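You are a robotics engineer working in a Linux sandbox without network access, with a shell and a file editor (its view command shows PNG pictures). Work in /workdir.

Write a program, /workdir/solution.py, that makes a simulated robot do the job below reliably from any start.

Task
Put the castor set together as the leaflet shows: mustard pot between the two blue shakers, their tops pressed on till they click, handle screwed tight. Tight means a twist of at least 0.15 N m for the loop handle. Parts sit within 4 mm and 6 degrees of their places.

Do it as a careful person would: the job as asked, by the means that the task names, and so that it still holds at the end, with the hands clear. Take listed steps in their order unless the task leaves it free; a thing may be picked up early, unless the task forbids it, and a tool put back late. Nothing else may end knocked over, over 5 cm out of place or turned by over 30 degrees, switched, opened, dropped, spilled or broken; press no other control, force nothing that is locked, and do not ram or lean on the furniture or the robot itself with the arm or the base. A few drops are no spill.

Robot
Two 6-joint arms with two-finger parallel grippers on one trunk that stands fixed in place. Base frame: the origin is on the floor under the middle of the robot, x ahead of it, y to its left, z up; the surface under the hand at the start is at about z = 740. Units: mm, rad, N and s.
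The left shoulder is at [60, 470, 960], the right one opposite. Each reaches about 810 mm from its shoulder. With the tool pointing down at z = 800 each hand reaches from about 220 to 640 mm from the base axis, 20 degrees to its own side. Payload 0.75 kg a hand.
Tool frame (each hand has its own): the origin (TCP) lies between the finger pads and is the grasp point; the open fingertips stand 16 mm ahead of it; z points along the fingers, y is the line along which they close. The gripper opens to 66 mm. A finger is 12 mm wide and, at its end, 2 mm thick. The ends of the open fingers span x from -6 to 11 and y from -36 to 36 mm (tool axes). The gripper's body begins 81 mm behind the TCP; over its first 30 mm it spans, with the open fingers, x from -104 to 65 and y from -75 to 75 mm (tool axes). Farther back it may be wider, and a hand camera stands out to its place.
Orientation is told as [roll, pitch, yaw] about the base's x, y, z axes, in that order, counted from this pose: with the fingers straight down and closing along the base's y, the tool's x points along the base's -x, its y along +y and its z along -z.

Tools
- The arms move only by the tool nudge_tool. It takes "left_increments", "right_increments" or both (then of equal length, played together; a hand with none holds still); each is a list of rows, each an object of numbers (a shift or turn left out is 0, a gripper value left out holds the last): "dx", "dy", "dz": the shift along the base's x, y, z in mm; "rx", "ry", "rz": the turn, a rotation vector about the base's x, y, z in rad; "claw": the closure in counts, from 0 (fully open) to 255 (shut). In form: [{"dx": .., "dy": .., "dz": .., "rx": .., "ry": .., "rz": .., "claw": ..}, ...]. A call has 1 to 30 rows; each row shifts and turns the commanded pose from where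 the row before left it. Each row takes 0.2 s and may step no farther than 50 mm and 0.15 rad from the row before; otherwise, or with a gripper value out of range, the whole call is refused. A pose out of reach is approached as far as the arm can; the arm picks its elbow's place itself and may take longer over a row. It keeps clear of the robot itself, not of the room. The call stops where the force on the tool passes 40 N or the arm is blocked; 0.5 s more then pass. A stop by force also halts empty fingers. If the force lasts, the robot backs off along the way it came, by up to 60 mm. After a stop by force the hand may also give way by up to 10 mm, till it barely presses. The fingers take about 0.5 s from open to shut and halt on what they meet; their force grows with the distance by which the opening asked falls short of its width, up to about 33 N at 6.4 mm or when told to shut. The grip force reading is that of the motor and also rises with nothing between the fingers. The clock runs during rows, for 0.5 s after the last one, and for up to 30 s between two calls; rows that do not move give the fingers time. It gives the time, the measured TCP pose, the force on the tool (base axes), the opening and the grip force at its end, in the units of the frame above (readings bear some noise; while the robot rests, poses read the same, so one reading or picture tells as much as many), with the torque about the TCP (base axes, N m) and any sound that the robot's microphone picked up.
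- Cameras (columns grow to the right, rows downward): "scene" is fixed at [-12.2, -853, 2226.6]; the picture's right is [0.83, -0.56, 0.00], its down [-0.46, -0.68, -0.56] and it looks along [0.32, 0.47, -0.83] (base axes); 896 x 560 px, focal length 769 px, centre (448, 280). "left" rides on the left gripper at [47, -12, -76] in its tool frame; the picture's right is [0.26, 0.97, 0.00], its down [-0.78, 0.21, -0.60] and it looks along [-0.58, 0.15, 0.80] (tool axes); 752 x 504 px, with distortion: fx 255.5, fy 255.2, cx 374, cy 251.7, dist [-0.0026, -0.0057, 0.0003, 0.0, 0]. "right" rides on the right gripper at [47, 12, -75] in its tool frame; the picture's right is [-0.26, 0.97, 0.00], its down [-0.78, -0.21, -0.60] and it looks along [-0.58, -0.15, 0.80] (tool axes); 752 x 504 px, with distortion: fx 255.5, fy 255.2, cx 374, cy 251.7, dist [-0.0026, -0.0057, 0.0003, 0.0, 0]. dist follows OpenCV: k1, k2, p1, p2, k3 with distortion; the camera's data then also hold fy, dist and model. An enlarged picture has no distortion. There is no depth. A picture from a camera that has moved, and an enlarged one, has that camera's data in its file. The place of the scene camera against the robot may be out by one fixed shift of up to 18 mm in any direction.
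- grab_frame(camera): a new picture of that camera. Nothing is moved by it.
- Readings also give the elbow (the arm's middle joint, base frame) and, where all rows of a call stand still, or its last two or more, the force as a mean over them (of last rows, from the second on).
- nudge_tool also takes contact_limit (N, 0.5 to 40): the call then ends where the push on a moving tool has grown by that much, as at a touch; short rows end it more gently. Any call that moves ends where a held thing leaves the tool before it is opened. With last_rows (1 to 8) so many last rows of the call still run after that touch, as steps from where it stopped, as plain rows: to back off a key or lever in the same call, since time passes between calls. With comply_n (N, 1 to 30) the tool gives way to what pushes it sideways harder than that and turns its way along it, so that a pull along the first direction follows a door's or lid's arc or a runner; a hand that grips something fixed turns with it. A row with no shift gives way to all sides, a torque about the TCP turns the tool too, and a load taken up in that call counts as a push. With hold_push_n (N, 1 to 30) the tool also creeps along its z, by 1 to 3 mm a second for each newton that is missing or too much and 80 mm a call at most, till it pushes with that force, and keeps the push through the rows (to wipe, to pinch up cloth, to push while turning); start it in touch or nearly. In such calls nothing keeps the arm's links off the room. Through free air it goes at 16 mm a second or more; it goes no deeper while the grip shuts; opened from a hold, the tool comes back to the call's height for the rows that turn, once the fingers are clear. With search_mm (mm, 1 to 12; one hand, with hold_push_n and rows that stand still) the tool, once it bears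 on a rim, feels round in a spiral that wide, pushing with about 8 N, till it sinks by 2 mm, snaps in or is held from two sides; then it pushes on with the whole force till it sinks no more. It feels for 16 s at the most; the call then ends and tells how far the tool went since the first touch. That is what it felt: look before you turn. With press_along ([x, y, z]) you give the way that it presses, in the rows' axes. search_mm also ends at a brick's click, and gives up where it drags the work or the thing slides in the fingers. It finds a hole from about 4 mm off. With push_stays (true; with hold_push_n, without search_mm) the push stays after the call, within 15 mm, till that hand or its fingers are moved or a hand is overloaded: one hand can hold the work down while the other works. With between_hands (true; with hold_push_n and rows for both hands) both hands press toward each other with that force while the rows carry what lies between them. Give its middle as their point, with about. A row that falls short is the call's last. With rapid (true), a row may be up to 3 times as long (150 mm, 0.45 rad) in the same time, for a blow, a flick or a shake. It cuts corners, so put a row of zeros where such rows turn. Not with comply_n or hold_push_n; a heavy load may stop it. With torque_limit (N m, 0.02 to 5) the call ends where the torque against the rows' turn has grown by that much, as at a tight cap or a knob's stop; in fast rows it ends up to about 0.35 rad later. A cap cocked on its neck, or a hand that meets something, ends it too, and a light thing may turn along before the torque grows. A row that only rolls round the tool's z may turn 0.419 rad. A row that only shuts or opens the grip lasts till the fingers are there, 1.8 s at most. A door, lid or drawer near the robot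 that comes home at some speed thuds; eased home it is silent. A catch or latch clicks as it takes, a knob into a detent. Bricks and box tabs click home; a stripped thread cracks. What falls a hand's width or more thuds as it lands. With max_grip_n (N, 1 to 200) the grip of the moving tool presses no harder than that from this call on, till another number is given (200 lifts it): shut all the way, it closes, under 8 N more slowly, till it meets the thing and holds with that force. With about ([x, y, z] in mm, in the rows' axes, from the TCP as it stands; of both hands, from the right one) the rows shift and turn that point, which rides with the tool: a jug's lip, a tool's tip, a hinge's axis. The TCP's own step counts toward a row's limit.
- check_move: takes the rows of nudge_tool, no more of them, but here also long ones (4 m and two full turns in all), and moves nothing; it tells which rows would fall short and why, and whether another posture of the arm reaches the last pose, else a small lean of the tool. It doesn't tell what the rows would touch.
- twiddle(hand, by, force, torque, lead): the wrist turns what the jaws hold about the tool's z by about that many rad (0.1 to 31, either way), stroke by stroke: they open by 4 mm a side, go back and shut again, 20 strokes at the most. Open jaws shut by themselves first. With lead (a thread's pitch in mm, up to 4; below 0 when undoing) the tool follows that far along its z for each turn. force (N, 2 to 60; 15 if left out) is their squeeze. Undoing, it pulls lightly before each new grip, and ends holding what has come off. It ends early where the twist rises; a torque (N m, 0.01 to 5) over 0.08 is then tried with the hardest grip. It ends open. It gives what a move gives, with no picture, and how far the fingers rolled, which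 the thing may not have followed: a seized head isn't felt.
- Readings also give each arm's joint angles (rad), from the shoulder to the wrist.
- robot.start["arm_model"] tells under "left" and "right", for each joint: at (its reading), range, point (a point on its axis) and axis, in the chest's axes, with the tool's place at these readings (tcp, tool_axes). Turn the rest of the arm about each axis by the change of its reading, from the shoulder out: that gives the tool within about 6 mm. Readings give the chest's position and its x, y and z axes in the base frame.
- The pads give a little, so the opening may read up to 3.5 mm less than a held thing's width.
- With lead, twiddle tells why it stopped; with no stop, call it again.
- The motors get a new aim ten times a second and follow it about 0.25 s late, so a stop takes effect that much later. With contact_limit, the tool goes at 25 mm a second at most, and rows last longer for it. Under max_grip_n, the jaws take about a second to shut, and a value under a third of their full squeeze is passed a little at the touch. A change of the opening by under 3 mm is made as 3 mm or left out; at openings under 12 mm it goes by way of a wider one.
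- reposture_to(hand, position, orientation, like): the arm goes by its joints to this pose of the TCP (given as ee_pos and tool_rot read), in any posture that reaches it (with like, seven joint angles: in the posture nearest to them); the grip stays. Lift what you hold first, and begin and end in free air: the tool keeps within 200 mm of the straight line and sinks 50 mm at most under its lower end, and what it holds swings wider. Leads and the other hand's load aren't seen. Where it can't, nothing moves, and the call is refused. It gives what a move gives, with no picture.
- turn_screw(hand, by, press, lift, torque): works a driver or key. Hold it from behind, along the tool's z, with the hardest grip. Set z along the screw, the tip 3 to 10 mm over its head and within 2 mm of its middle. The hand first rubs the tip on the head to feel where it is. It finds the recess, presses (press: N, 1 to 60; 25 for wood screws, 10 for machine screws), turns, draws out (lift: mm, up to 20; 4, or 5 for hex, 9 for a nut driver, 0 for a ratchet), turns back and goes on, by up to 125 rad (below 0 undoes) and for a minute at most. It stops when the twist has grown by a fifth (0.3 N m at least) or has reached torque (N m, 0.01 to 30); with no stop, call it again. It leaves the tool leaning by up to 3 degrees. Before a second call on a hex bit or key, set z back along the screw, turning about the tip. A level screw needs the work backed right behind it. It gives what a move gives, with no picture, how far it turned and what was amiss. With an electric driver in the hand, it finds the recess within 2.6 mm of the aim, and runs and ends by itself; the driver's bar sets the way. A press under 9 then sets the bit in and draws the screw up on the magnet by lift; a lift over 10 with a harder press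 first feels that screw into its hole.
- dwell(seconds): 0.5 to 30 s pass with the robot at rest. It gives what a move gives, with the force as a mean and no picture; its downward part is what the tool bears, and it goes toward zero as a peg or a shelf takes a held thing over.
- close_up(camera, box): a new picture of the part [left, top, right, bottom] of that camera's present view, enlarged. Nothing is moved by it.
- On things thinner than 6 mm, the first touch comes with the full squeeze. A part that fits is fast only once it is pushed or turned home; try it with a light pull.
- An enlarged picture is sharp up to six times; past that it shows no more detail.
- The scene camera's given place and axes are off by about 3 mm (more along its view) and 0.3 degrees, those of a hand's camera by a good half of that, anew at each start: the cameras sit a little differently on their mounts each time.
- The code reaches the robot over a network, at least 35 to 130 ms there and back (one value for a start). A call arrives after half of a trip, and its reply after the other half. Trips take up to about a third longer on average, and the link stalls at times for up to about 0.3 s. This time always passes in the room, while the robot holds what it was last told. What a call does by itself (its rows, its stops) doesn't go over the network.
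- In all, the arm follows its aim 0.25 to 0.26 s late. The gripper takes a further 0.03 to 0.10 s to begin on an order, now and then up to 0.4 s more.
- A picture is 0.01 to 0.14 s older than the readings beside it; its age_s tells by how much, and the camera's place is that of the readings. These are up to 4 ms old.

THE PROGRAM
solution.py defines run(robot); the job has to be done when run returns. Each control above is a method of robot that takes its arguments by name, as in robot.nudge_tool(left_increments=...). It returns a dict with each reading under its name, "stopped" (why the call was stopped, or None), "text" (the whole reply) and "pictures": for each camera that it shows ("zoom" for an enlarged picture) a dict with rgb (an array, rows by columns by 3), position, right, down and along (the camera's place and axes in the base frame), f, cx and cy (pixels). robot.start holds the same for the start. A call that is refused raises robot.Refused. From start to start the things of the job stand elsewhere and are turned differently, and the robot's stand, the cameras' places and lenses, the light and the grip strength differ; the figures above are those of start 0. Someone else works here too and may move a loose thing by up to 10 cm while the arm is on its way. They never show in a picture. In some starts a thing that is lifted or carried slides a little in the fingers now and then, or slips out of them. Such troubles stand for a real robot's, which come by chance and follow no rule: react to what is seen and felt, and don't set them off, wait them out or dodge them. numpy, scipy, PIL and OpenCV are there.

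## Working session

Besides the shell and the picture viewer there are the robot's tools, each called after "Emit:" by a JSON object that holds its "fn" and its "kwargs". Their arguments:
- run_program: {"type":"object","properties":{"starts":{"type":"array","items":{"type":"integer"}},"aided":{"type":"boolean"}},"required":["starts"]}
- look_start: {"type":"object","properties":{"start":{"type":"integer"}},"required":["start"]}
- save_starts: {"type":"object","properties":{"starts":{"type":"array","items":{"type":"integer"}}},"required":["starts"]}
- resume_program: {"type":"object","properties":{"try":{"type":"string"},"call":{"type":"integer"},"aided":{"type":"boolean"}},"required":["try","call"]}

Start 0 reads:
time: 0.0
left_ee_pos: [270.1, 105.7, 1074.3]
left_tool_rot: [0.011, 0.007, -0.002]
left_contact_force: [0.2, -0.1, 0.4]
left_ft_torque: [0.03, -0.04, 0.05]
left_width: 66.0
left_finger_force: 0.1
left_joint angles: [1.047, 0.225, 0.0, 1.229, 0.002, 1.702, 1.045]
left_elbow: [123.0, 362.0, 1238.8]
right_ee_pos: [370.6, -193.9, 986.9]
right_tool_rot: [-0.009, 0.007, 0.0]
right_contact_force: [-0.4, -0.9, -1.1]
right_ft_torque: [-0.03, 0.04, 0.0]
right_width: 66.0
right_finger_force: 0.0
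right_joint angles: [0.728, 0.218, 0.0, 1.531, -0.002, 1.403, 0.726]
right_elbow: [152.2, -387.9, 1240.0]
chest position: [-0.2, 0.2, 959.8]
chest axes: [[1.0, -0.0004, 0.0], [0.0004, 1.0, 0.0], [0.0, 0.0, 1.0]]
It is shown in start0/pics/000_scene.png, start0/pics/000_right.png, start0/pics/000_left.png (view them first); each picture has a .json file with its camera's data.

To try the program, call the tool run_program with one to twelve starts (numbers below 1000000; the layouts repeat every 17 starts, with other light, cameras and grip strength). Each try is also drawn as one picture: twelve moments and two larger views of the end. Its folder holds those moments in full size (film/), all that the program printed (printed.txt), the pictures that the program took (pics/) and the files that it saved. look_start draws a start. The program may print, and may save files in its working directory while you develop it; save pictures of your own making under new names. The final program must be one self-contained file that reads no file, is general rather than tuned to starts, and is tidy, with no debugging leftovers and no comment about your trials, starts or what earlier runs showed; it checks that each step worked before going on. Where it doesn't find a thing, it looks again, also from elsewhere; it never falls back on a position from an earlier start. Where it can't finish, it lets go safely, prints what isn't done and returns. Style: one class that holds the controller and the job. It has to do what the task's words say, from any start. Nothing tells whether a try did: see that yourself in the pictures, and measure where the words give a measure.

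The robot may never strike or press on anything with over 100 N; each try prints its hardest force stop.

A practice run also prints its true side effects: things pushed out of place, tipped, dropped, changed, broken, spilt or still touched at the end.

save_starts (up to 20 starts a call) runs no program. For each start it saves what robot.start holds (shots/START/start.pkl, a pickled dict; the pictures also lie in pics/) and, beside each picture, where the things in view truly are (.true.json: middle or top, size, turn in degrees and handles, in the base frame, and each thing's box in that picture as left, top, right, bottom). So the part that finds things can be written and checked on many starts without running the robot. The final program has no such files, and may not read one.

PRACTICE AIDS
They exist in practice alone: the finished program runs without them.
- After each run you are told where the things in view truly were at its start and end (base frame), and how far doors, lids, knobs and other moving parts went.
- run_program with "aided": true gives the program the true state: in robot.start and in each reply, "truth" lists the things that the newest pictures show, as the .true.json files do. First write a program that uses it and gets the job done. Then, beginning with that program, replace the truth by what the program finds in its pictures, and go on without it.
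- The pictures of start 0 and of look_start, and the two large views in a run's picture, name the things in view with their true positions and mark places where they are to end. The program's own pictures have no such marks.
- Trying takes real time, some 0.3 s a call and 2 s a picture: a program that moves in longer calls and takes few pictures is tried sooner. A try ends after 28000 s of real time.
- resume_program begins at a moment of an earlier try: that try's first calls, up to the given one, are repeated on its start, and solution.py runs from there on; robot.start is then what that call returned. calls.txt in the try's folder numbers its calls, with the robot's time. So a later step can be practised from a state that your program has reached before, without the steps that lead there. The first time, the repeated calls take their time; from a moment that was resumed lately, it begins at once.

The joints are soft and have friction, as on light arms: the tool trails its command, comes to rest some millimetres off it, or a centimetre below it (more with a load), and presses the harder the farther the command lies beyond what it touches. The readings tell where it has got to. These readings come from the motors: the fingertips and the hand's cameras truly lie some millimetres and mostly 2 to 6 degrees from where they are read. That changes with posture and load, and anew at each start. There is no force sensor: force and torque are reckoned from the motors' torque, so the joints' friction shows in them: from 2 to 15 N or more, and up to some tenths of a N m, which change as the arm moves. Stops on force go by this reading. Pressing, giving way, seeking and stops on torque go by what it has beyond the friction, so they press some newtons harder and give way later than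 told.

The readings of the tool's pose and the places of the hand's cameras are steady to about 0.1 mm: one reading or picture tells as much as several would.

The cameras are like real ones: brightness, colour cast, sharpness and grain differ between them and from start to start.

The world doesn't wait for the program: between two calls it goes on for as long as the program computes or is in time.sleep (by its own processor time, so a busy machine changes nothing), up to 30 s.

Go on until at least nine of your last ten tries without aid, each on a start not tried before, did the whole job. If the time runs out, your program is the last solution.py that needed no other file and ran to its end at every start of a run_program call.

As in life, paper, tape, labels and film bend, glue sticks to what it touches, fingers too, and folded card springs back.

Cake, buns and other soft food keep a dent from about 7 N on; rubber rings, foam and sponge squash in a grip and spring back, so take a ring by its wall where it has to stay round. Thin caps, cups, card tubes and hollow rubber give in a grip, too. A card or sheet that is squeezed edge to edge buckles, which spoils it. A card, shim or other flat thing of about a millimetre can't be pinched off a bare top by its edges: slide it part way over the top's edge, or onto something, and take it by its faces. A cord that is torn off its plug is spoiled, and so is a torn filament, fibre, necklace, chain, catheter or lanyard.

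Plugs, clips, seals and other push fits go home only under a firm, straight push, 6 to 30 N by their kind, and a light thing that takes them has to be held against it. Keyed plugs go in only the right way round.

```bash
cd /workdir; ls -laR . | head -50; for f in start0/pics/*.json; do echo $f; cat $f; echo; done; nproc; python3 -c "import cv2, numpy, scipy; print(cv2.__version__, numpy.__version__, scipy.__version__)"; python3 --version
```

```text
.:
total 16
drwxr-xr-x  4 agent agent 4096 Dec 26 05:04 .
drwxr-xr-x 22 root  root  4096 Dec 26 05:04 ..
drwxr-xr-x  2 agent agent 4096 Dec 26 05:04 pics
drwxr-xr-x  3 agent agent 4096 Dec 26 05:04 start0

./pics:
total 8
drwxr-xr-x 2 agent agent 4096 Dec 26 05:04 .
drwxr-xr-x 4 agent agent 4096 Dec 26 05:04 ..

./start0:
total 12
drwxr-xr-x 3 agent agent 4096 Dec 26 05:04 .
drwxr-xr-x 4 agent agent 4096 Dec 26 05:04 ..
drwxr-xr-x 2 agent agent 4096 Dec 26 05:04 pics

./start0/pics:
total 1788
drwxr-xr-x 2 agent agent   4096 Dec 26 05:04 .
drwxr-xr-x 3 agent agent   4096 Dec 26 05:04 ..
-rw-r--r-- 1 agent agent    271 Jan  1  1970 000_left.json
-rw-r--r-- 1 agent agent 543761 Jan  1  1970 000_left.png
-rw-r--r-- 1 agent agent    273 Jan  1  1970 000_right.json
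-rw-r--r-- 1 agent agent 480129 Jan  1  1970 000_right.png
-rw-r--r-- 1 agent agent    196 Jan  1  1970 000_scene.json
-rw-r--r-- 1 agent agent 779683 Jan  1  1970 000_scene.png
start0/pics/000_left.json
{"position": [224.5, 92.3, 1151.0], "right": [-0.2555, 0.9668, 0.0113], "down": [0.7813, 0.1995, 0.5914], "along": [0.5695, 0.1599, -0.8063], "f": 255.5, "cx": 374.0, "cy": 251.7, "fy": 255.2, "dist": [-0.0026, -0.0057, 0.0003, 0.0, 0], "model": "radial", "age_s": 0.026}
start0/pics/000_right.json
{"position": [323.3, -180.4, 1063.9], "right": [0.2547, 0.9669, -0.0105], "down": [0.7809, -0.1993, 0.592], "along": [0.5703, -0.159, -0.8058], "f": 255.5, "cx": 374.0, "cy": 251.7, "fy": 255.2, "dist": [-0.0026, -0.0057, 0.0003, 0.0, 0], "model": "radial", "age_s": 0.031}
start0/pics/000_scene.json
{"position": [-12.2, -853.0, 2226.6], "right": [0.8267, -0.5627, 0.0], "down": [-0.4643, -0.6821, -0.5649], "along": [0.3179, 0.467, -0.8251], "f": 769.3, "cx": 448.0, "cy": 280.0, "age_s": 0.064}
2
4.12.0 2.3.5 1.16.1
Python 3.13.15
```

View /workdir/start0/pics/000_scene.png

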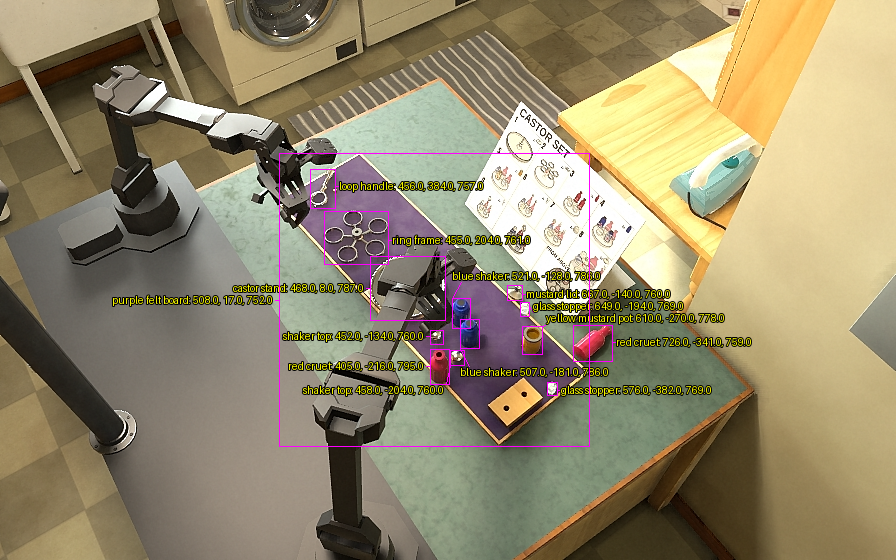

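View /workdir/start0/pics/000_right.png

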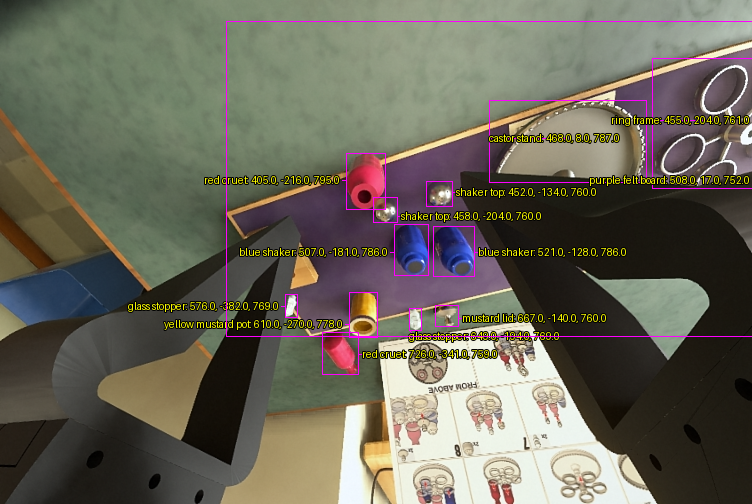

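View /workdir/start0/pics/000_left.png

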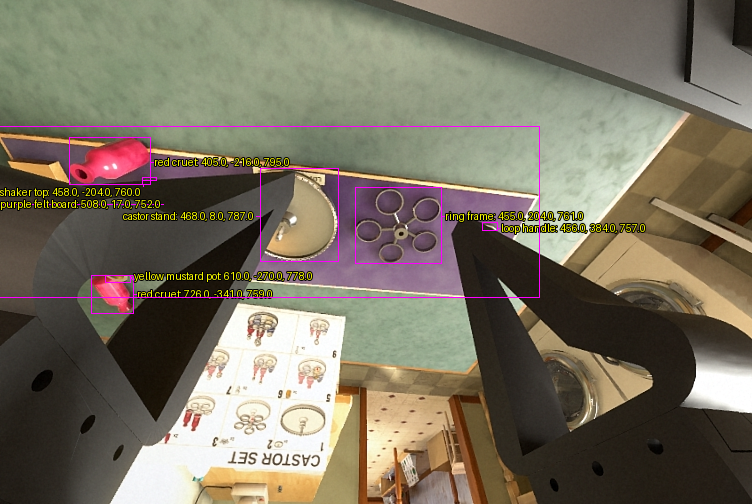

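Emit:
{"fn": "save_starts", "kwargs": {"starts": [0,1,2,3,4,5,6,7,8,9,10,11,12,13,14,15,16]}}

```text
shots/0: start.pkl, pics/000_scene.true.json, pics/000_right.true.json, pics/000_left.true.json
shots/1: start.pkl, pics/000_scene.true.json, pics/000_right.true.json, pics/000_left.true.json
shots/2: start.pkl, pics/000_scene.true.json, pics/000_right.true.json, pics/000_left.true.json
shots/3: start.pkl, pics/000_scene.true.json, pics/000_right.true.json, pics/000_left.true.json
shots/4: start.pkl, pics/000_scene.true.json, pics/000_right.true.json, pics/000_left.true.json
shots/5: start.pkl, pics/000_scene.true.json, pics/000_right.true.json, pics/000_left.true.json
shots/6: start.pkl, pics/000_scene.true.json, pics/000_right.true.json, pics/000_left.true.json
shots/7: start.pkl, pics/000_scene.true.json, pics/000_right.true.json, pics/000_left.true.json
shots/8: start.pkl, pics/000_scene.true.json, pics/000_right.true.json, pics/000_left.true.json
shots/9: start.pkl, pics/000_scene.true.json, pics/000_right.true.json, pics/000_left.true.json
shots/10: start.pkl, pics/000_scene.true.json, pics/000_right.true.json, pics/000_left.true.json
shots/11: start.pkl, pics/000_scene.true.json, pics/000_right.true.json, pics/000_left.true.json
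shots/12: start.pkl, pics/000_scene.true.json, pics/000_right.true.json, pics/000_left.true.json
shots/13: start.pkl, pics/000_scene.true.json, pics/000_right.true.json, pics/000_left.true.json
shots/14: start.pkl, pics/000_scene.true.json, pics/000_right.true.json, pics/000_left.true.json
shots/15: start.pkl, pics/000_scene.true.json, pics/000_right.true.json, pics/000_left.true.json
shots/16: start.pkl, pics/000_scene.true.json, pics/000_right.true.json, pics/000_left.true.json
```

Emit:
{"fn": "look_start", "kwargs": {"start": 1}}

```text
time: 0.0
left_ee_pos: [337.6, 106.8, 984.3]
left_tool_rot: [0.012, 0.008, -0.002]
left_contact_force: [-0.5, -1.1, -0.3]
left_ft_torque: [-0.01, 0.05, 0.0]
left_width: 66.0
left_finger_force: 0.0
left_joint angles: [0.918, 0.363, 0.0, 1.326, 0.0, 1.468, 0.916]
left_elbow: [157.9, 341.0, 1219.0]
right_ee_pos: [325.5, -139.8, 1049.7]
right_tool_rot: [-0.007, 0.007, 0.002]
right_contact_force: [-1.0, 0.6, 0.1]
right_ft_torque: [0.01, -0.02, 0.0]
right_width: 66.0
right_finger_force: 0.0
right_joint angles: [0.894, 0.229, 0.0, 1.307, 0.002, 1.616, 0.89]
right_elbow: [139.0, -371.9, 1238.8]
chest position: [0.0, -0.1, 960.0]
chest axes: [[1.0, 0.0, 0.0], [0.0, 1.0, 0.0], [0.0, 0.0, 1.0]]
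pictures: runs/002_start1/pics/000_scene.png, runs/002_start1/pics/000_right.png, runs/002_start1/pics/000_left.png
```

```bash
cd /workdir; ls -R shots/0 runs; cat shots/0/pics/000_scene.true.json; echo; python3 -c "
import pickle
d=pickle.load(open('shots/0/start.pkl','rb'))
for k,v in d.items():
    if k=='pictures':
        for c,p in v.items(): print(c,{a:(b if a!='rgb' else b.shape) for a,b in p.items()})
    else: print(k,repr(v))
"
```

```text
runs:
002_start1

runs/002_start1:
pics

runs/002_start1/pics:
000_left.json
000_left.png
000_right.json
000_right.png
000_scene.json
000_scene.png

shots/0:
pics
start.pkl

shots/0/pics:
000_left.json
000_left.png
000_left.true.json
000_right.json
000_right.png
000_right.true.json
000_scene.json
000_scene.png
000_scene.true.json
{"time_s": 0.0, "things": [{"name": "castor stand", "centre": [468.0, 8.0, 787.0], "size": [170.0, 170.0, 77.0], "yaw": 86.0, "tilt": 0, "foot_top_z": [749.0, 826.0], "box": [370, 256, 445, 320]}, {"name": "ring frame", "centre": [455.0, 204.0, 761.0], "size": [154.0, 151.0, 24.0], "yaw": 89.0, "tilt": 0, "foot_top_z": [749.0, 773.0], "box": [324, 211, 388, 264]}, {"name": "red cruet", "centre": [726.0, -341.0, 759.0], "size": [39.0, 39.0, 93.0], "yaw": 98.0, "tilt": 90, "foot_top_z": [736.0, 782.0], "box": [573, 325, 612, 361]}, {"name": "glass stopper", "centre": [576.0, -382.0, 769.0], "size": [19.0, 19.0, 40.0], "yaw": -137.0, "tilt": 0, "foot_top_z": [749.0, 789.0], "box": [547, 382, 557, 395]}, {"name": "red cruet", "centre": [405.0, -216.0, 795.0], "size": [39.0, 39.0, 93.0], "yaw": -109.0, "tilt": 0, "foot_top_z": [749.0, 842.0], "box": [430, 349, 449, 384]}, {"name": "glass stopper", "centre": [649.0, -194.0, 769.0], "size": [19.0, 19.0, 40.0], "yaw": -71.0, "tilt": 0, "foot_top_z": [749.0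, 789.0], "box": [520, 302, 529, 316]}, {"name": "blue shaker", "centre": [521.0, -128.0, 786.0], "size": [39.0, 39.0, 74.0], "yaw": -85.0, "tilt": 0, "foot_top_z": [749.0, 823.0], "box": [452, 298, 470, 328]}, {"name": "blue shaker", "centre": [507.0, -181.0, 786.0], "size": [39.0, 39.0, 74.0], "yaw": -174.0, "tilt": 0, "foot_top_z": [749.0, 823.0], "box": [460, 319, 479, 348]}, {"name": "yellow mustard pot", "centre": [610.0, -270.0, 778.0], "size": [39.0, 39.0, 58.0], "yaw": -85.0, "tilt": 0, "foot_top_z": [749.0, 807.0], "box": [522, 326, 542, 354]}, {"name": "mustard lid", "centre": [667.0, -140.0, 760.0], "size": [38.0, 38.0, 32.0], "yaw": -32.0, "tilt": 28, "foot_top_z": [733.0, 786.0], "box": [507, 285, 522, 300]}, {"name": "shaker top", "centre": [452.0, -134.0, 760.0], "size": [30.0, 29.0, 23.0], "yaw": -85.0, "tilt": 0, "foot_top_z": [749.0, 772.0], "box": [430, 330, 443, 344]}, {"name": "shaker top", "centre": [458.0, -204.0, 760.0], "size": [30.0, 29.0, 23.0], "yaw": -85.0, "tilt": 0, "foot_top_z": [749.0, 772.0], "box": [450, 350, 464, 365]}, {"name": "loop handle", "centre": [456.0, 384.0, 757.0], "size": [46.0, 22.0, 113.0], "yaw": -50.0, "tilt": 94, "foot_top_z": [741.0, 773.0], "box": [310, 169, 335, 208]}, {"name": "purple felt board", "centre": [508.0, 17.0, 752.0], "size": [840.0, 260.0, 25.0], "yaw": -85.0, "tilt": 0, "foot_top_z": [740.0, 765.0], "box": [279, 153, 589, 446]}]}
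stopped None
text 'time: 0.0\nleft_ee_pos: [270.1, 105.7, 1074.3]\nleft_tool_rot: [0.011, 0.007, -0.002]\nleft_contact_force: [0.2, -0.1, 0.4]\nleft_ft_torque: [0.03, -0.04, 0.05]\nleft_width: 66.0\nleft_finger_force: 0.1\nleft_joint angles: [1.047, 0.225, 0.0, 1.229, 0.002, 1.702, 1.045]\nleft_elbow: [123.0, 362.0, 1238.8]\nright_ee_pos: [370.6, -193.9, 986.9]\nright_tool_rot: [-0.009, 0.007, 0.0]\nright_contact_force: [-0.4, -0.9, -1.1]\nright_ft_torque: [-0.03, 0.04, 0.0]\nright_width: 66.0\nright_finger_force: 0.0\nright_joint angles: [0.728, 0.218, 0.0, 1.531, -0.002, 1.403, 0.726]\nright_elbow: [152.2, -387.9, 1240.0]\nchest position: [-0.2, 0.2, 959.8]\nchest axes: [[1.0, -0.0004, 0.0], [0.0004, 1.0, 0.0], [0.0, 0.0, 1.0]]'
time 0.0
left_ee_pos [270.1, 105.7, 1074.3]
left_tool_rot [0.011, 0.007, -0.002]
left_contact_force [0.2, -0.1, 0.4]
left_ft_torque [0.03, -0.04, 0.05]
left_width 66.0
left_finger_force 0.1
left_joint angles [1.047, 0.225, 0.0, 1.229, 0.002, 1.702, 1.045]
left_elbow [123.0, 362.0, 1238.8]
right_ee_pos [370.6, -193.9, 986.9]
right_tool_rot [-0.009, 0.007, 0.0]
right_contact_force [-0.4, -0.9, -1.1]
right_ft_torque [-0.03, 0.04, 0.0]
right_width 66.0
right_finger_force 0.0
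right_joint angles [0.728, 0.218, 0.0, 1.531, -0.002, 1.403, 0.726]
right_elbow [152.2, -387.9, 1240.0]
chest position [-0.2, 0.2, 959.8]
chest axes [[1.0, -0.0004, 0.0], [0.0004, 1.0, 0.0], [0.0, 0.0, 1.0]]
scene {'position': array([ -12.2, -853. , 2226.6]), 'right': array([ 0.8267, -0.5627,  0.    ]), 'down': array([-0.4643, -0.6821, -0.5649]), 'along': array([ 0.3179,  0.467 , -0.8251]), 'f': 769.3, 'cx': 448.0, 'cy': 280.0, 'age_s': 0.064, 'rgb': (560, 896, 3)}
right {'position': array([ 323.3, -180.4, 1063.9]), 'right': array([ 0.2547,  0.9669, -0.0105]), 'down': array([ 0.7809, -0.1993,  0.592 ]), 'along': array([ 0.5703, -0.159 , -0.8058]), 'f': 255.5, 'cx': 374.0, 'cy': 251.7, 'fy': 255.2, 'dist': array([-0.0026, -0.0057,  0.0003,  0.    ,  0.    ]), 'model': 'radial', 'age_s': 0.031, 'rgb': (504, 752, 3)}
left {'position': array([ 224.5,   92.3, 1151. ]), 'right': array([-0.2555,  0.9668,  0.0113]), 'down': array([0.7813, 0.1995, 0.5914]), 'along': array([ 0.5695,  0.1599, -0.8063]), 'f': 255.5, 'cx': 374.0, 'cy': 251.7, 'fy': 255.2, 'dist': array([-0.0026, -0.0057,  0.0003,  0.    ,  0.    ]), 'model': 'radial', 'age_s': 0.026, 'rgb': (504, 752, 3)}
arm_model {'left': {'at': [1.04667, 0.22515, 0.0, 1.22819, 0.00227, 1.70135, 1.04528], 'range': [[-3.05433, 3.05433], [-1.81514, 1.22173], [0.0, 0.0], [0.03491, 3.10669], [-3.05433, 3.05433], [-1.8326, 2.19911], [-3.05433, 3.05433]], 'point': [[60.0, 470.0, -48.0], [60.0, 470.0, 0.0], [60.0, 470.0, 0.0], [122.6, 361.7, 279.1], [222.0, 189.8, 302.5], [271.6, 103.8, 314.3], [270.8, 104.9, 209.5]], 'axis': [[0.0, 0.0, -1.0], [0.8658, 0.5004, 0.0], [0.0, 0.0, 0.0], [0.8658, 0.5004, 0.0], [-0.4969, 0.8598, -0.1171], [0.8659, 0.5001, -0.0023], [0.0086, -0.0102, 0.9999]], 'slides': [False, False, False, False, False, False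, False], 'tcp': [270.0, 105.8, 114.5], 'tool_axes': [[-1.0, 0.001, 0.0078], [0.0011, 0.9999, 0.0102], [-0.0078, 0.0102, -0.9999]]}, 'right': {'at': [0.72763, 0.21782, 0.0, 1.53153, -0.00087, 1.40377, 0.72606], 'range': [[-3.05433, 3.05433], [-1.81514, 1.22173], [0.0, 0.0], [0.03491, 3.10669], [-3.05433, 3.05433], [-1.8326, 2.19911], [-3.05433, 3.05433]], 'point': [[60.0, -470.0, -48.1], [60.0, -470.0, 0.0], [60.0, -470.0, 0.0], [151.8, -388.2, 280.1], [298.8, -257.3, 244.6], [372.3, -191.9, 226.8], [371.5, -192.7, 122.1]], 'axis': [[0.0, 0.0, 1.0], [-0.6651, 0.7468, 0.0], [0.0, 0.0, 0.0], [-0.6651, 0.7468, 0.0], [0.7349, 0.6545, -0.1775], [-0.6652, 0.7467, -0.0009], [-0.0078, -0.0082, -0.9999]], 'slides': [False, False, False, False, False, False, False], 'tcp': [370.8, -193.5, 27.1], 'tool_axes': [[-1.0, -0.0008, 0.007], [-0.0009, 1.0, -0.0082], [-0.007, -0.0082, -0.9999]]}}
```

View /workdir/runs/002_start1/pics/000_scene.png

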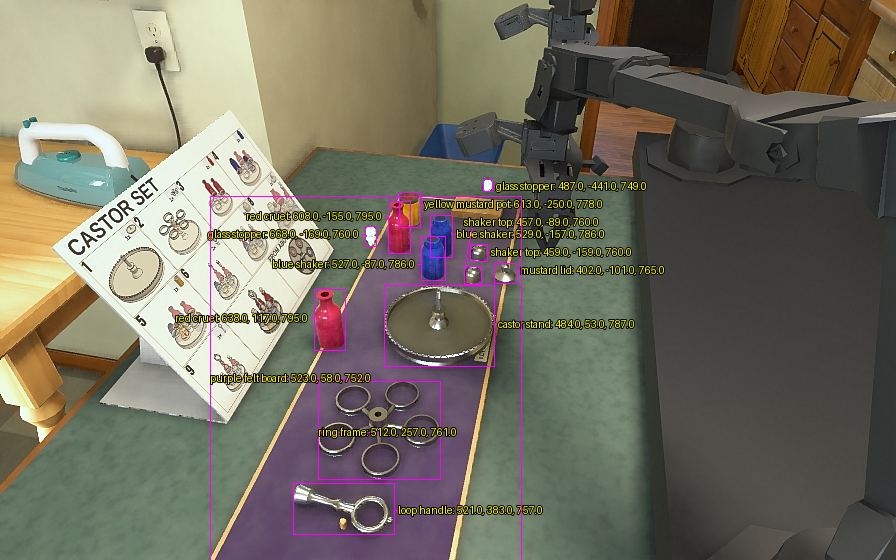

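```bash
cd /workdir; cat > tab.py <<'E'
import json,pickle,numpy as np
for s in range(17):
    d=pickle.load(open(f'shots/{s}/start.pkl','rb'))
    p=d['pictures']['scene']
    print('== start',s,'cam',p['position'],p['along'],p['f'],p['rgb'].shape,'L',d['left_ee_pos'],'R',d['right_ee_pos'])
    seen={}
    for c in('scene','left','right'):
        for t in json.load(open(f'shots/{s}/pics/000_{c}.true.json'))['things']:
            seen[(t['name'],tuple(t['centre']))]=t
    for k,t in sorted(seen.items()):
        print('   %-20s'%t['name'],[int(v) for v in t['centre']],[int(v) for v in t['size']],'yaw',t['yaw'],'tilt',t['tilt'],t['foot_top_z'],{a:b for a,b in t.items() if a not in('name','centre','size','yaw','tilt','foot_top_z','box')} or '')
E
python3 tab.py | head -150
```

```text
== start 0 cam [ -12.2 -853.  2226.6] [ 0.3179  0.467  -0.8251] 769.3 (560, 896, 3) L [270.1, 105.7, 1074.3] R [370.6, -193.9, 986.9]
   blue shaker          [507, -181, 786] [39, 39, 74] yaw -174.0 tilt 0 [749.0, 823.0] 
   blue shaker          [521, -128, 786] [39, 39, 74] yaw -85.0 tilt 0 [749.0, 823.0] 
   castor stand         [468, 8, 787] [170, 170, 77] yaw 86.0 tilt 0 [749.0, 826.0] 
   glass stopper        [576, -382, 769] [19, 19, 40] yaw -137.0 tilt 0 [749.0, 789.0] 
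   glass stopper        [649, -194, 769] [19, 19, 40] yaw -71.0 tilt 0 [749.0, 789.0] 
   loop handle          [456, 384, 757] [46, 22, 113] yaw -50.0 tilt 94 [741.0, 773.0] 
   mustard lid          [667, -140, 760] [38, 38, 32] yaw -32.0 tilt 28 [733.0, 786.0] 
   purple felt board    [508, 17, 752] [840, 260, 25] yaw -85.0 tilt 0 [740.0, 765.0] 
   red cruet            [405, -216, 795] [39, 39, 93] yaw -109.0 tilt 0 [749.0, 842.0] 
   red cruet            [726, -341, 759] [39, 39, 93] yaw 98.0 tilt 90 [736.0, 782.0] 
   ring frame           [455, 204, 761] [154, 151, 24] yaw 89.0 tilt 0 [749.0, 773.0] 
   shaker top           [452, -134, 760] [30, 29, 23] yaw -85.0 tilt 0 [749.0, 772.0] 
   shaker top           [458, -204, 760] [30, 29, 23] yaw -85.0 tilt 0 [749.0, 772.0] 
   yellow mustard pot   [610, -270, 778] [39, 39, 58] yaw -85.0 tilt 0 [749.0, 807.0] 
== start 1 cam [ 311.8  757.8 1385.5] [ 0.1706 -0.7817 -0.5998] 603.9 (560, 896, 3) L [337.6, 106.8, 984.3] R [325.5, -139.8, 1049.7]
   blue shaker          [527, -87, 786] [39, 39, 74] yaw -88.0 tilt 0 [749.0, 823.0] 
   blue shaker          [529, -157, 786] [39, 39, 74] yaw -88.0 tilt 0 [749.0, 823.0] 
   castor stand         [484, 53, 787] [170, 170, 77] yaw -165.0 tilt 0 [749.0, 826.0] 
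   glass stopper        [487, -441, 749] [19, 19, 40] yaw -170.0 tilt 89 [737.0, 761.0] 
   glass stopper        [668, -169, 760] [19, 19, 40] yaw -118.0 tilt 0 [740.0, 780.0] 
   loop handle          [521, 383, 757] [46, 22, 113] yaw -93.0 tilt 94 [741.0, 773.0] 
   mustard lid          [402, -101, 765] [38, 38, 32] yaw -172.0 tilt 0 [749.0, 781.0] 
   purple felt board    [523, 58, 752] [840, 260, 25] yaw -88.0 tilt 0 [740.0, 765.0] 
   red cruet            [608, -155, 795] [39, 39, 93] yaw -12.0 tilt 0 [749.0, 842.0] 
   red cruet            [638, 117, 795] [39, 39, 93] yaw -46.0 tilt 0 [749.0, 842.0] 
   ring frame           [512, 257, 761] [154, 151, 24] yaw -88.0 tilt 0 [749.0, 773.0] 
   shaker top           [457, -89, 760] [30, 29, 23] yaw -88.0 tilt 0 [749.0, 772.0] 
   shaker top           [459, -159, 760] [30, 29, 23] yaw -88.0 tilt 0 [749.0, 772.0] 
   yellow mustard pot   [613, -250, 778] [39, 39, 58] yaw 21.0 tilt 0 [749.0, 807.0] 
== start 2 cam [ 328.4 -703.7 1441.5] [ 0.1759  0.6939 -0.6982] 688.6 (560, 896, 3) L [348.2, 62.6, 962.4] R [354.7, -221.5, 991.9]
   blue shaker          [531, -178, 786] [39, 39, 74] yaw -88.0 tilt 0 [749.0, 823.0] 
   blue shaker          [533, -248, 786] [39, 39, 74] yaw -88.0 tilt 0 [749.0, 823.0] 
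   castor stand         [469, -32, 787] [170, 170, 77] yaw 11.0 tilt 0 [749.0, 826.0] 
   glass stopper        [647, -142, 769] [19, 19, 40] yaw -109.0 tilt 0 [749.0, 789.0] 
   glass stopper        [669, -219, 760] [19, 19, 40] yaw -147.0 tilt 0 [740.0, 780.0] 
   loop handle          [517, 312, 805] [46, 22, 113] yaw -88.0 tilt 0 [749.0, 862.0] 
   mustard lid          [466, -354, 765] [38, 38, 32] yaw -124.0 tilt 0 [749.0, 781.0] 
   purple felt board    [527, -33, 752] [840, 260, 25] yaw -88.0 tilt 0 [740.0, 765.0] 
   red cruet            [588, -397, 795] [39, 39, 93] yaw 62.0 tilt 0 [749.0, 842.0] 
   red cruet            [663, -284, 795] [39, 39, 93] yaw -83.0 tilt 0 [749.0, 842.0] 
   ring frame           [481, 180, 761] [154, 151, 24] yaw -95.0 tilt 0 [749.0, 773.0] 
   shaker top           [461, -180, 760] [30, 29, 23] yaw -88.0 tilt 0 [749.0, 772.0] 
   shaker top           [463, -250, 760] [30, 29, 23] yaw -88.0 tilt 0 [749.0, 772.0] 
   yellow mustard pot   [610, -326, 778] [39, 39, 58] yaw -88.0 tilt 0 [749.0, 807.0] 
== start 3 cam [ 331.  -661.4 1524. ] [ 0.1439  0.615  -0.7753] 648.9 (560, 896, 3) L [276.3, 88.7, 1082.7] R [361.6, -262.7, 1009.8]
   blue shaker          [567, -259, 786] [39, 39, 74] yaw -90.0 tilt 0 [749.0, 823.0] 
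   blue shaker          [568, -189, 786] [39, 39, 74] yaw -90.0 tilt 0 [749.0, 823.0] 
   castor stand         [451, -59, 787] [170, 170, 77] yaw -87.0 tilt 0 [749.0, 826.0] 
   glass stopper        [598, -429, 758] [19, 19, 40] yaw -92.0 tilt 89 [746.0, 770.0] 
   glass stopper        [645, -287, 769] [19, 19, 40] yaw -97.0 tilt 0 [749.0, 789.0] 
   loop handle          [571, 301, 805] [46, 22, 113] yaw -90.0 tilt 0 [749.0, 862.0] 
   mustard lid          [625, -102, 765] [38, 38, 32] yaw 3.0 tilt 0 [749.0, 781.0] 
   purple felt board    [569, -44, 752] [840, 260, 25] yaw -90.0 tilt 0 [740.0, 765.0] 
   red cruet            [634, -30, 795] [39, 39, 93] yaw -129.0 tilt 0 [749.0, 842.0] 
   red cruet            [658, -192, 795] [39, 39, 93] yaw -16.0 tilt 0 [749.0, 842.0] 
   ring frame           [565, 156, 761] [154, 151, 24] yaw -90.0 tilt 0 [749.0, 773.0] 
   shaker top           [484, -278, 760] [30, 29, 23] yaw -126.0 tilt 0 [749.0, 772.0] 
   shaker top           [498, -188, 760] [30, 29, 23] yaw -90.0 tilt 0 [749.0, 772.0] 
   yellow mustard pot   [645, -348, 778] [39, 39, 58] yaw 57.0 tilt 0 [749.0, 807.0] 
== start 4 cam [ 371.1 -679.7 1472.9] [ 0.1667  0.6744 -0.7193] 695.8 (560, 896, 3) L [330.2, 126.7, 985.0] R [342.2, -240.6, 1003.2]
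   blue shaker          [564, -169, 786] [39, 39, 74] yaw -92.0 tilt 0 [749.0, 823.0] 
   blue shaker          [583, -224, 786] [39, 39, 74] yaw -84.0 tilt 0 [749.0, 823.0] 
   castor stand         [459, -33, 787] [170, 170, 77] yaw 100.0 tilt 0 [749.0, 826.0] 
   glass stopper        [465, -207, 769] [19, 19, 40] yaw 117.0 tilt 0 [749.0, 789.0] 
   glass stopper        [664, -395, 769] [19, 19, 40] yaw -55.0 tilt 0 [749.0, 789.0] 
   loop handle          [522, 318, 757] [46, 22, 113] yaw 62.0 tilt 94 [741.0, 773.0] 
   mustard lid          [655, -222, 765] [38, 38, 32] yaw 173.0 tilt 0 [749.0, 781.0] 
   purple felt board    [561, -10, 752] [840, 260, 25] yaw -84.0 tilt 0 [740.0, 765.0] 
   red cruet            [689, -92, 795] [39, 39, 93] yaw 60.0 tilt 0 [749.0, 842.0] 
   red cruet            [787, -305, 760] [39, 39, 93] yaw -82.0 tilt 90 [735.0, 784.0] 
   ring frame           [590, 185, 761] [154, 151, 24] yaw -88.0 tilt 0 [749.0, 773.0] 
   shaker top           [506, -161, 760] [30, 29, 23] yaw -84.0 tilt 0 [749.0, 772.0] 
   shaker top           [513, -231, 760] [30, 29, 23] yaw -84.0 tilt 0 [749.0, 772.0] 
   yellow mustard pot   [666, -296, 778] [39, 39, 58] yaw -84.0 tilt 0 [749.0, 807.0] 
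== start 5 cam [ 350.4  728.3 1402.6] [ 0.147  -0.7704 -0.6203] 598.2 (560, 896, 3) L [334.4, 115.6, 1026.2] R [407.0, -285.5, 1067.8]
   blue shaker          [498, -201, 786] [39, 39, 74] yaw -93.0 tilt 0 [749.0, 823.0] 
   blue shaker          [501, -131, 786] [39, 39, 74] yaw -93.0 tilt 0 [749.0, 823.0] 
   castor stand         [499, 14, 787] [170, 170, 77] yaw -93.0 tilt 0 [749.0, 826.0] 
   glass stopper        [616, -195, 769] [19, 19, 40] yaw -62.0 tilt 0 [749.0, 789.0] 
   glass stopper        [637, -258, 760] [19, 19, 40] yaw 41.0 tilt 0 [740.0, 780.0] 
   loop handle          [536, 340, 757] [46, 22, 113] yaw -50.0 tilt 94 [741.0, 773.0] 
   mustard lid          [474, -420, 760] [38, 38, 32] yaw 16.0 tilt 26 [735.0, 785.0] 
   purple felt board    [509, 13, 752] [840, 260, 25] yaw -93.0 tilt 0 [740.0, 765.0] 
   red cruet            [556, -166, 795] [39, 39, 93] yaw 9.0 tilt 0 [749.0, 842.0] 
   red cruet            [674, -341, 760] [39, 39, 93] yaw -98.0 tilt 90 [733.0, 786.0] 
   ring frame           [514, 213, 761] [154, 151, 24] yaw -93.0 tilt 0 [749.0, 773.0] 
   shaker top           [428, -197, 760] [30, 29, 23] yaw -93.0 tilt 0 [749.0, 772.0] 
   shaker top           [431, -128, 760] [30, 29, 23] yaw -93.0 tilt 0 [749.0, 772.0] 
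   yellow mustard pot   [568, -285, 778] [39, 39, 58] yaw -93.0 tilt 0 [749.0, 807.0] 
== start 6 cam [-135.6 -840.5 2099.9] [ 0.3705  0.5368 -0.758 ] 769.3 (560, 896, 3) L [355.7, 220.2, 1034.7] R [327.4, -135.5, 1033.4]
   blue shaker          [507, -108, 786] [39, 39, 74] yaw -89.0 tilt 0 [749.0, 823.0] 
   blue shaker          [515, -32, 786] [39, 39, 74] yaw 46.0 tilt 0 [749.0, 823.0] 
   castor stand         [492, 107, 787] [170, 170, 77] yaw -89.0 tilt 0 [749.0, 826.0] 
   glass stopper        [544, -263, 758] [19, 19, 40] yaw -88.0 tilt 89 [746.0, 770.0] 
   glass stopper        [632, -145, 769] [19, 19, 40] yaw -36.0 tilt 0 [749.0, 789.0] 
   loop handle          [494, 503, 756] [46, 22, 113] yaw -124.0 tilt 95 [738.0, 775.0] 
   mustard lid          [438, -188, 765] [38, 38, 32] yaw -94.0 tilt 0 [749.0, 781.0] 
   purple felt board    [502, 107, 752] [840, 260, 25] yaw -89.0 tilt 0 [740.0, 765.0] 
   red cruet            [592, -40, 795] [39, 39, 93] yaw -1.0 tilt 0 [749.0, 842.0] 
   red cruet            [677, 31, 783] [39, 39, 93] yaw 78.0 tilt 50 [734.0, 832.0] 
   ring frame           [417, 309, 761] [154, 151, 24] yaw 57.0 tilt 0 [749.0, 773.0] 
   shaker top           [436, -40, 760] [30, 29, 23] yaw -89.0 tilt 0 [749.0, 772.0] 
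   shaker top           [437, -110, 760] [30, 29, 23] yaw -89.0 tilt 0 [749.0, 772.0] 
   yellow mustard pot   [570, -196, 778] [39, 39, 58] yaw 114.0 tilt 0 [749.0, 807.0] 
== start 7 cam [  -7.3 -812.7 2081.1] [ 0.2734  0.4301 -0.8604] 768.0 (560, 896, 3) L [367.0, 200.5, 1012.9] R [331.2, -711.8, 1022.9]
   blue shaker          [534, -165, 786] [39, 39, 74] yaw -90.0 tilt 0 [749.0, 823.0] 
   blue shaker          [534, -95, 786] [39, 39, 74] yaw -90.0 tilt 0 [749.0, 823.0] 
   castor stand         [467, 93, 787] [170, 170, 77] yaw -86.0 tilt 0 [749.0, 826.0] 
   glass stopper        [479, -211, 769] [19, 19, 40] yaw -41.0 tilt 0 [749.0, 789.0] 
   glass stopper        [595, -379, 760] [19, 19, 40] yaw -147.0 tilt 0 [740.0, 780.0] 
   loop handle          [548, 412, 757] [46, 22, 113] yaw 20.0 tilt 94 [741.0, 773.0] 
   mustard lid          [407, -72, 765] [38, 38, 32] yaw -104.0 tilt 0 [749.0, 781.0] 
   purple felt board    [534, 50, 752] [840, 260, 25] yaw -90.0 tilt 0 [740.0, 765.0] 
   red cruet            [598, -315, 795] [39, 39, 93] yaw -100.0 tilt 0 [749.0, 842.0] 
   red cruet            [663, -163, 795] [39, 39, 93] yaw 14.0 tilt 0 [749.0, 842.0] 
   ring frame           [601, 291, 761] [154, 151, 24] yaw 177.0 tilt 0 [749.0, 773.0] 
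   shaker top           [464, -165, 760] [30, 29, 23] yaw -90.0 tilt 0 [749.0, 772.0] 
   shaker top           [464, -95, 760] [30, 29, 23] yaw -90.0 tilt 0 [749.0, 772.0] 
   yellow mustard pot   [608, -245, 778] [39, 39, 58] yaw -90.0 tilt 0 [749.0, 807.0] 
== start 8 cam [ 248.6  646.6 1581.7] [ 0.2976 -0.5843 -0.7551] 637.1 (560, 896, 3) L [264.1, 120.4, 1084.2] R [260.6, -126.1, 1091.8]
   blue shaker          [535, -156, 786] [39, 39, 74] yaw -89.0 tilt 0 [749.0, 823.0] 
   blue shaker          [537, -226, 786] [39, 39, 74] yaw -89.0 tilt 0 [749.0, 823.0] 
   castor stand         [403, -22, 787] [170, 170, 77] yaw 107.0 tilt 0 [749.0, 826.0] 
   glass stopper        [481, -284, 769] [19, 19, 40] yaw -59.0 tilt 0 [749.0, 789.0] 
   glass stopper        [591, -397, 769] [19, 19, 40] yaw 84.0 tilt 0 [749.0, 789.0] 
   loop handle          [536, 403, 755] [46, 22, 113] yaw 136.0 tilt 96 [737.0, 774.0] 
   mustard lid          [549, -16, 765] [38, 38, 32] yaw -19.0 tilt 0 [749.0, 781.0] 
   purple felt board    [532, -11, 752] [840, 260, 25] yaw -89.0 tilt 0 [740.0, 765.0] 
   red cruet            [650, 1, 795] [39, 39, 93] yaw 102.0 tilt 0 [749.0, 842.0] 
   red cruet            [655, 168, 795] [39, 39, 93] yaw -121.0 tilt 0 [749.0, 842.0] 
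   ring frame           [486, 217, 761] [154, 151, 24] yaw -141.0 tilt 0 [749.0, 773.0] 
   shaker top           [465, -158, 760] [30, 29, 23] yaw -89.0 tilt 0 [749.0, 772.0] 
   shaker top           [467, -228, 760] [30, 29, 23] yaw -89.0 tilt 0 [749.0, 772.0] 
   yellow mustard pot   [600, -289, 778] [39, 39, 58] yaw -149.0 tilt 0 [749.0, 807.0] 
== start 9 cam [ 253.6 -459.8 1556.2] [ 0.2337  0.5708 -0.7872] 711.8 (560, 896, 3) L [308.9, 173.7, 1063.3] R [348.7, -59.5, 1007.5]
   blue shaker          [553, -87, 786] [39, 39, 74] yaw 70.0 tilt 0 [749.0, 823.0] 
   blue shaker          [565, 2, 786] [39, 39, 74] yaw -3.0 tilt 0 [749.0, 823.0] 
   castor stand         [535, 141, 787] [170, 170, 77] yaw -88.0 tilt 0 [749.0, 826.0] 
   glass stopper        [556, -189, 769] [19, 19, 40] yaw -141.0 tilt 0 [749.0, 789.0] 
   glass stopper        [575, -268, 769] [19, 19, 40] yaw 26.0 tilt 0 [749.0, 789.0] 
   loop handle          [531, 486, 805] [46, 22, 113] yaw -88.0 tilt 0 [749.0, 862.0] 
   mustard lid          [413, -88, 760] [38, 38, 32] yaw -163.0 tilt 41 [733.0, 787.0] 
   purple felt board    [545, 141, 752] [840, 260, 25] yaw -88.0 tilt 0 [740.0, 765.0] 
   red cruet            [651, -23, 795] [39, 39, 93] yaw 113.0 tilt 0 [749.0, 842.0] 
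   red cruet            [671, 79, 795] [39, 39, 93] yaw 178.0 tilt 0 [749.0, 842.0] 
   ring frame           [531, 341, 761] [154, 151, 24] yaw -88.0 tilt 0 [749.0, 773.0] 
   shaker top           [481, -6, 760] [30, 29, 23] yaw -88.0 tilt 0 [749.0, 772.0] 
   shaker top           [484, -76, 760] [30, 29, 23] yaw -88.0 tilt 0 [749.0, 772.0] 
   yellow mustard pot   [632, -150, 778] [39, 39, 58] yaw -88.0 tilt 0 [749.0, 807.0] 
```

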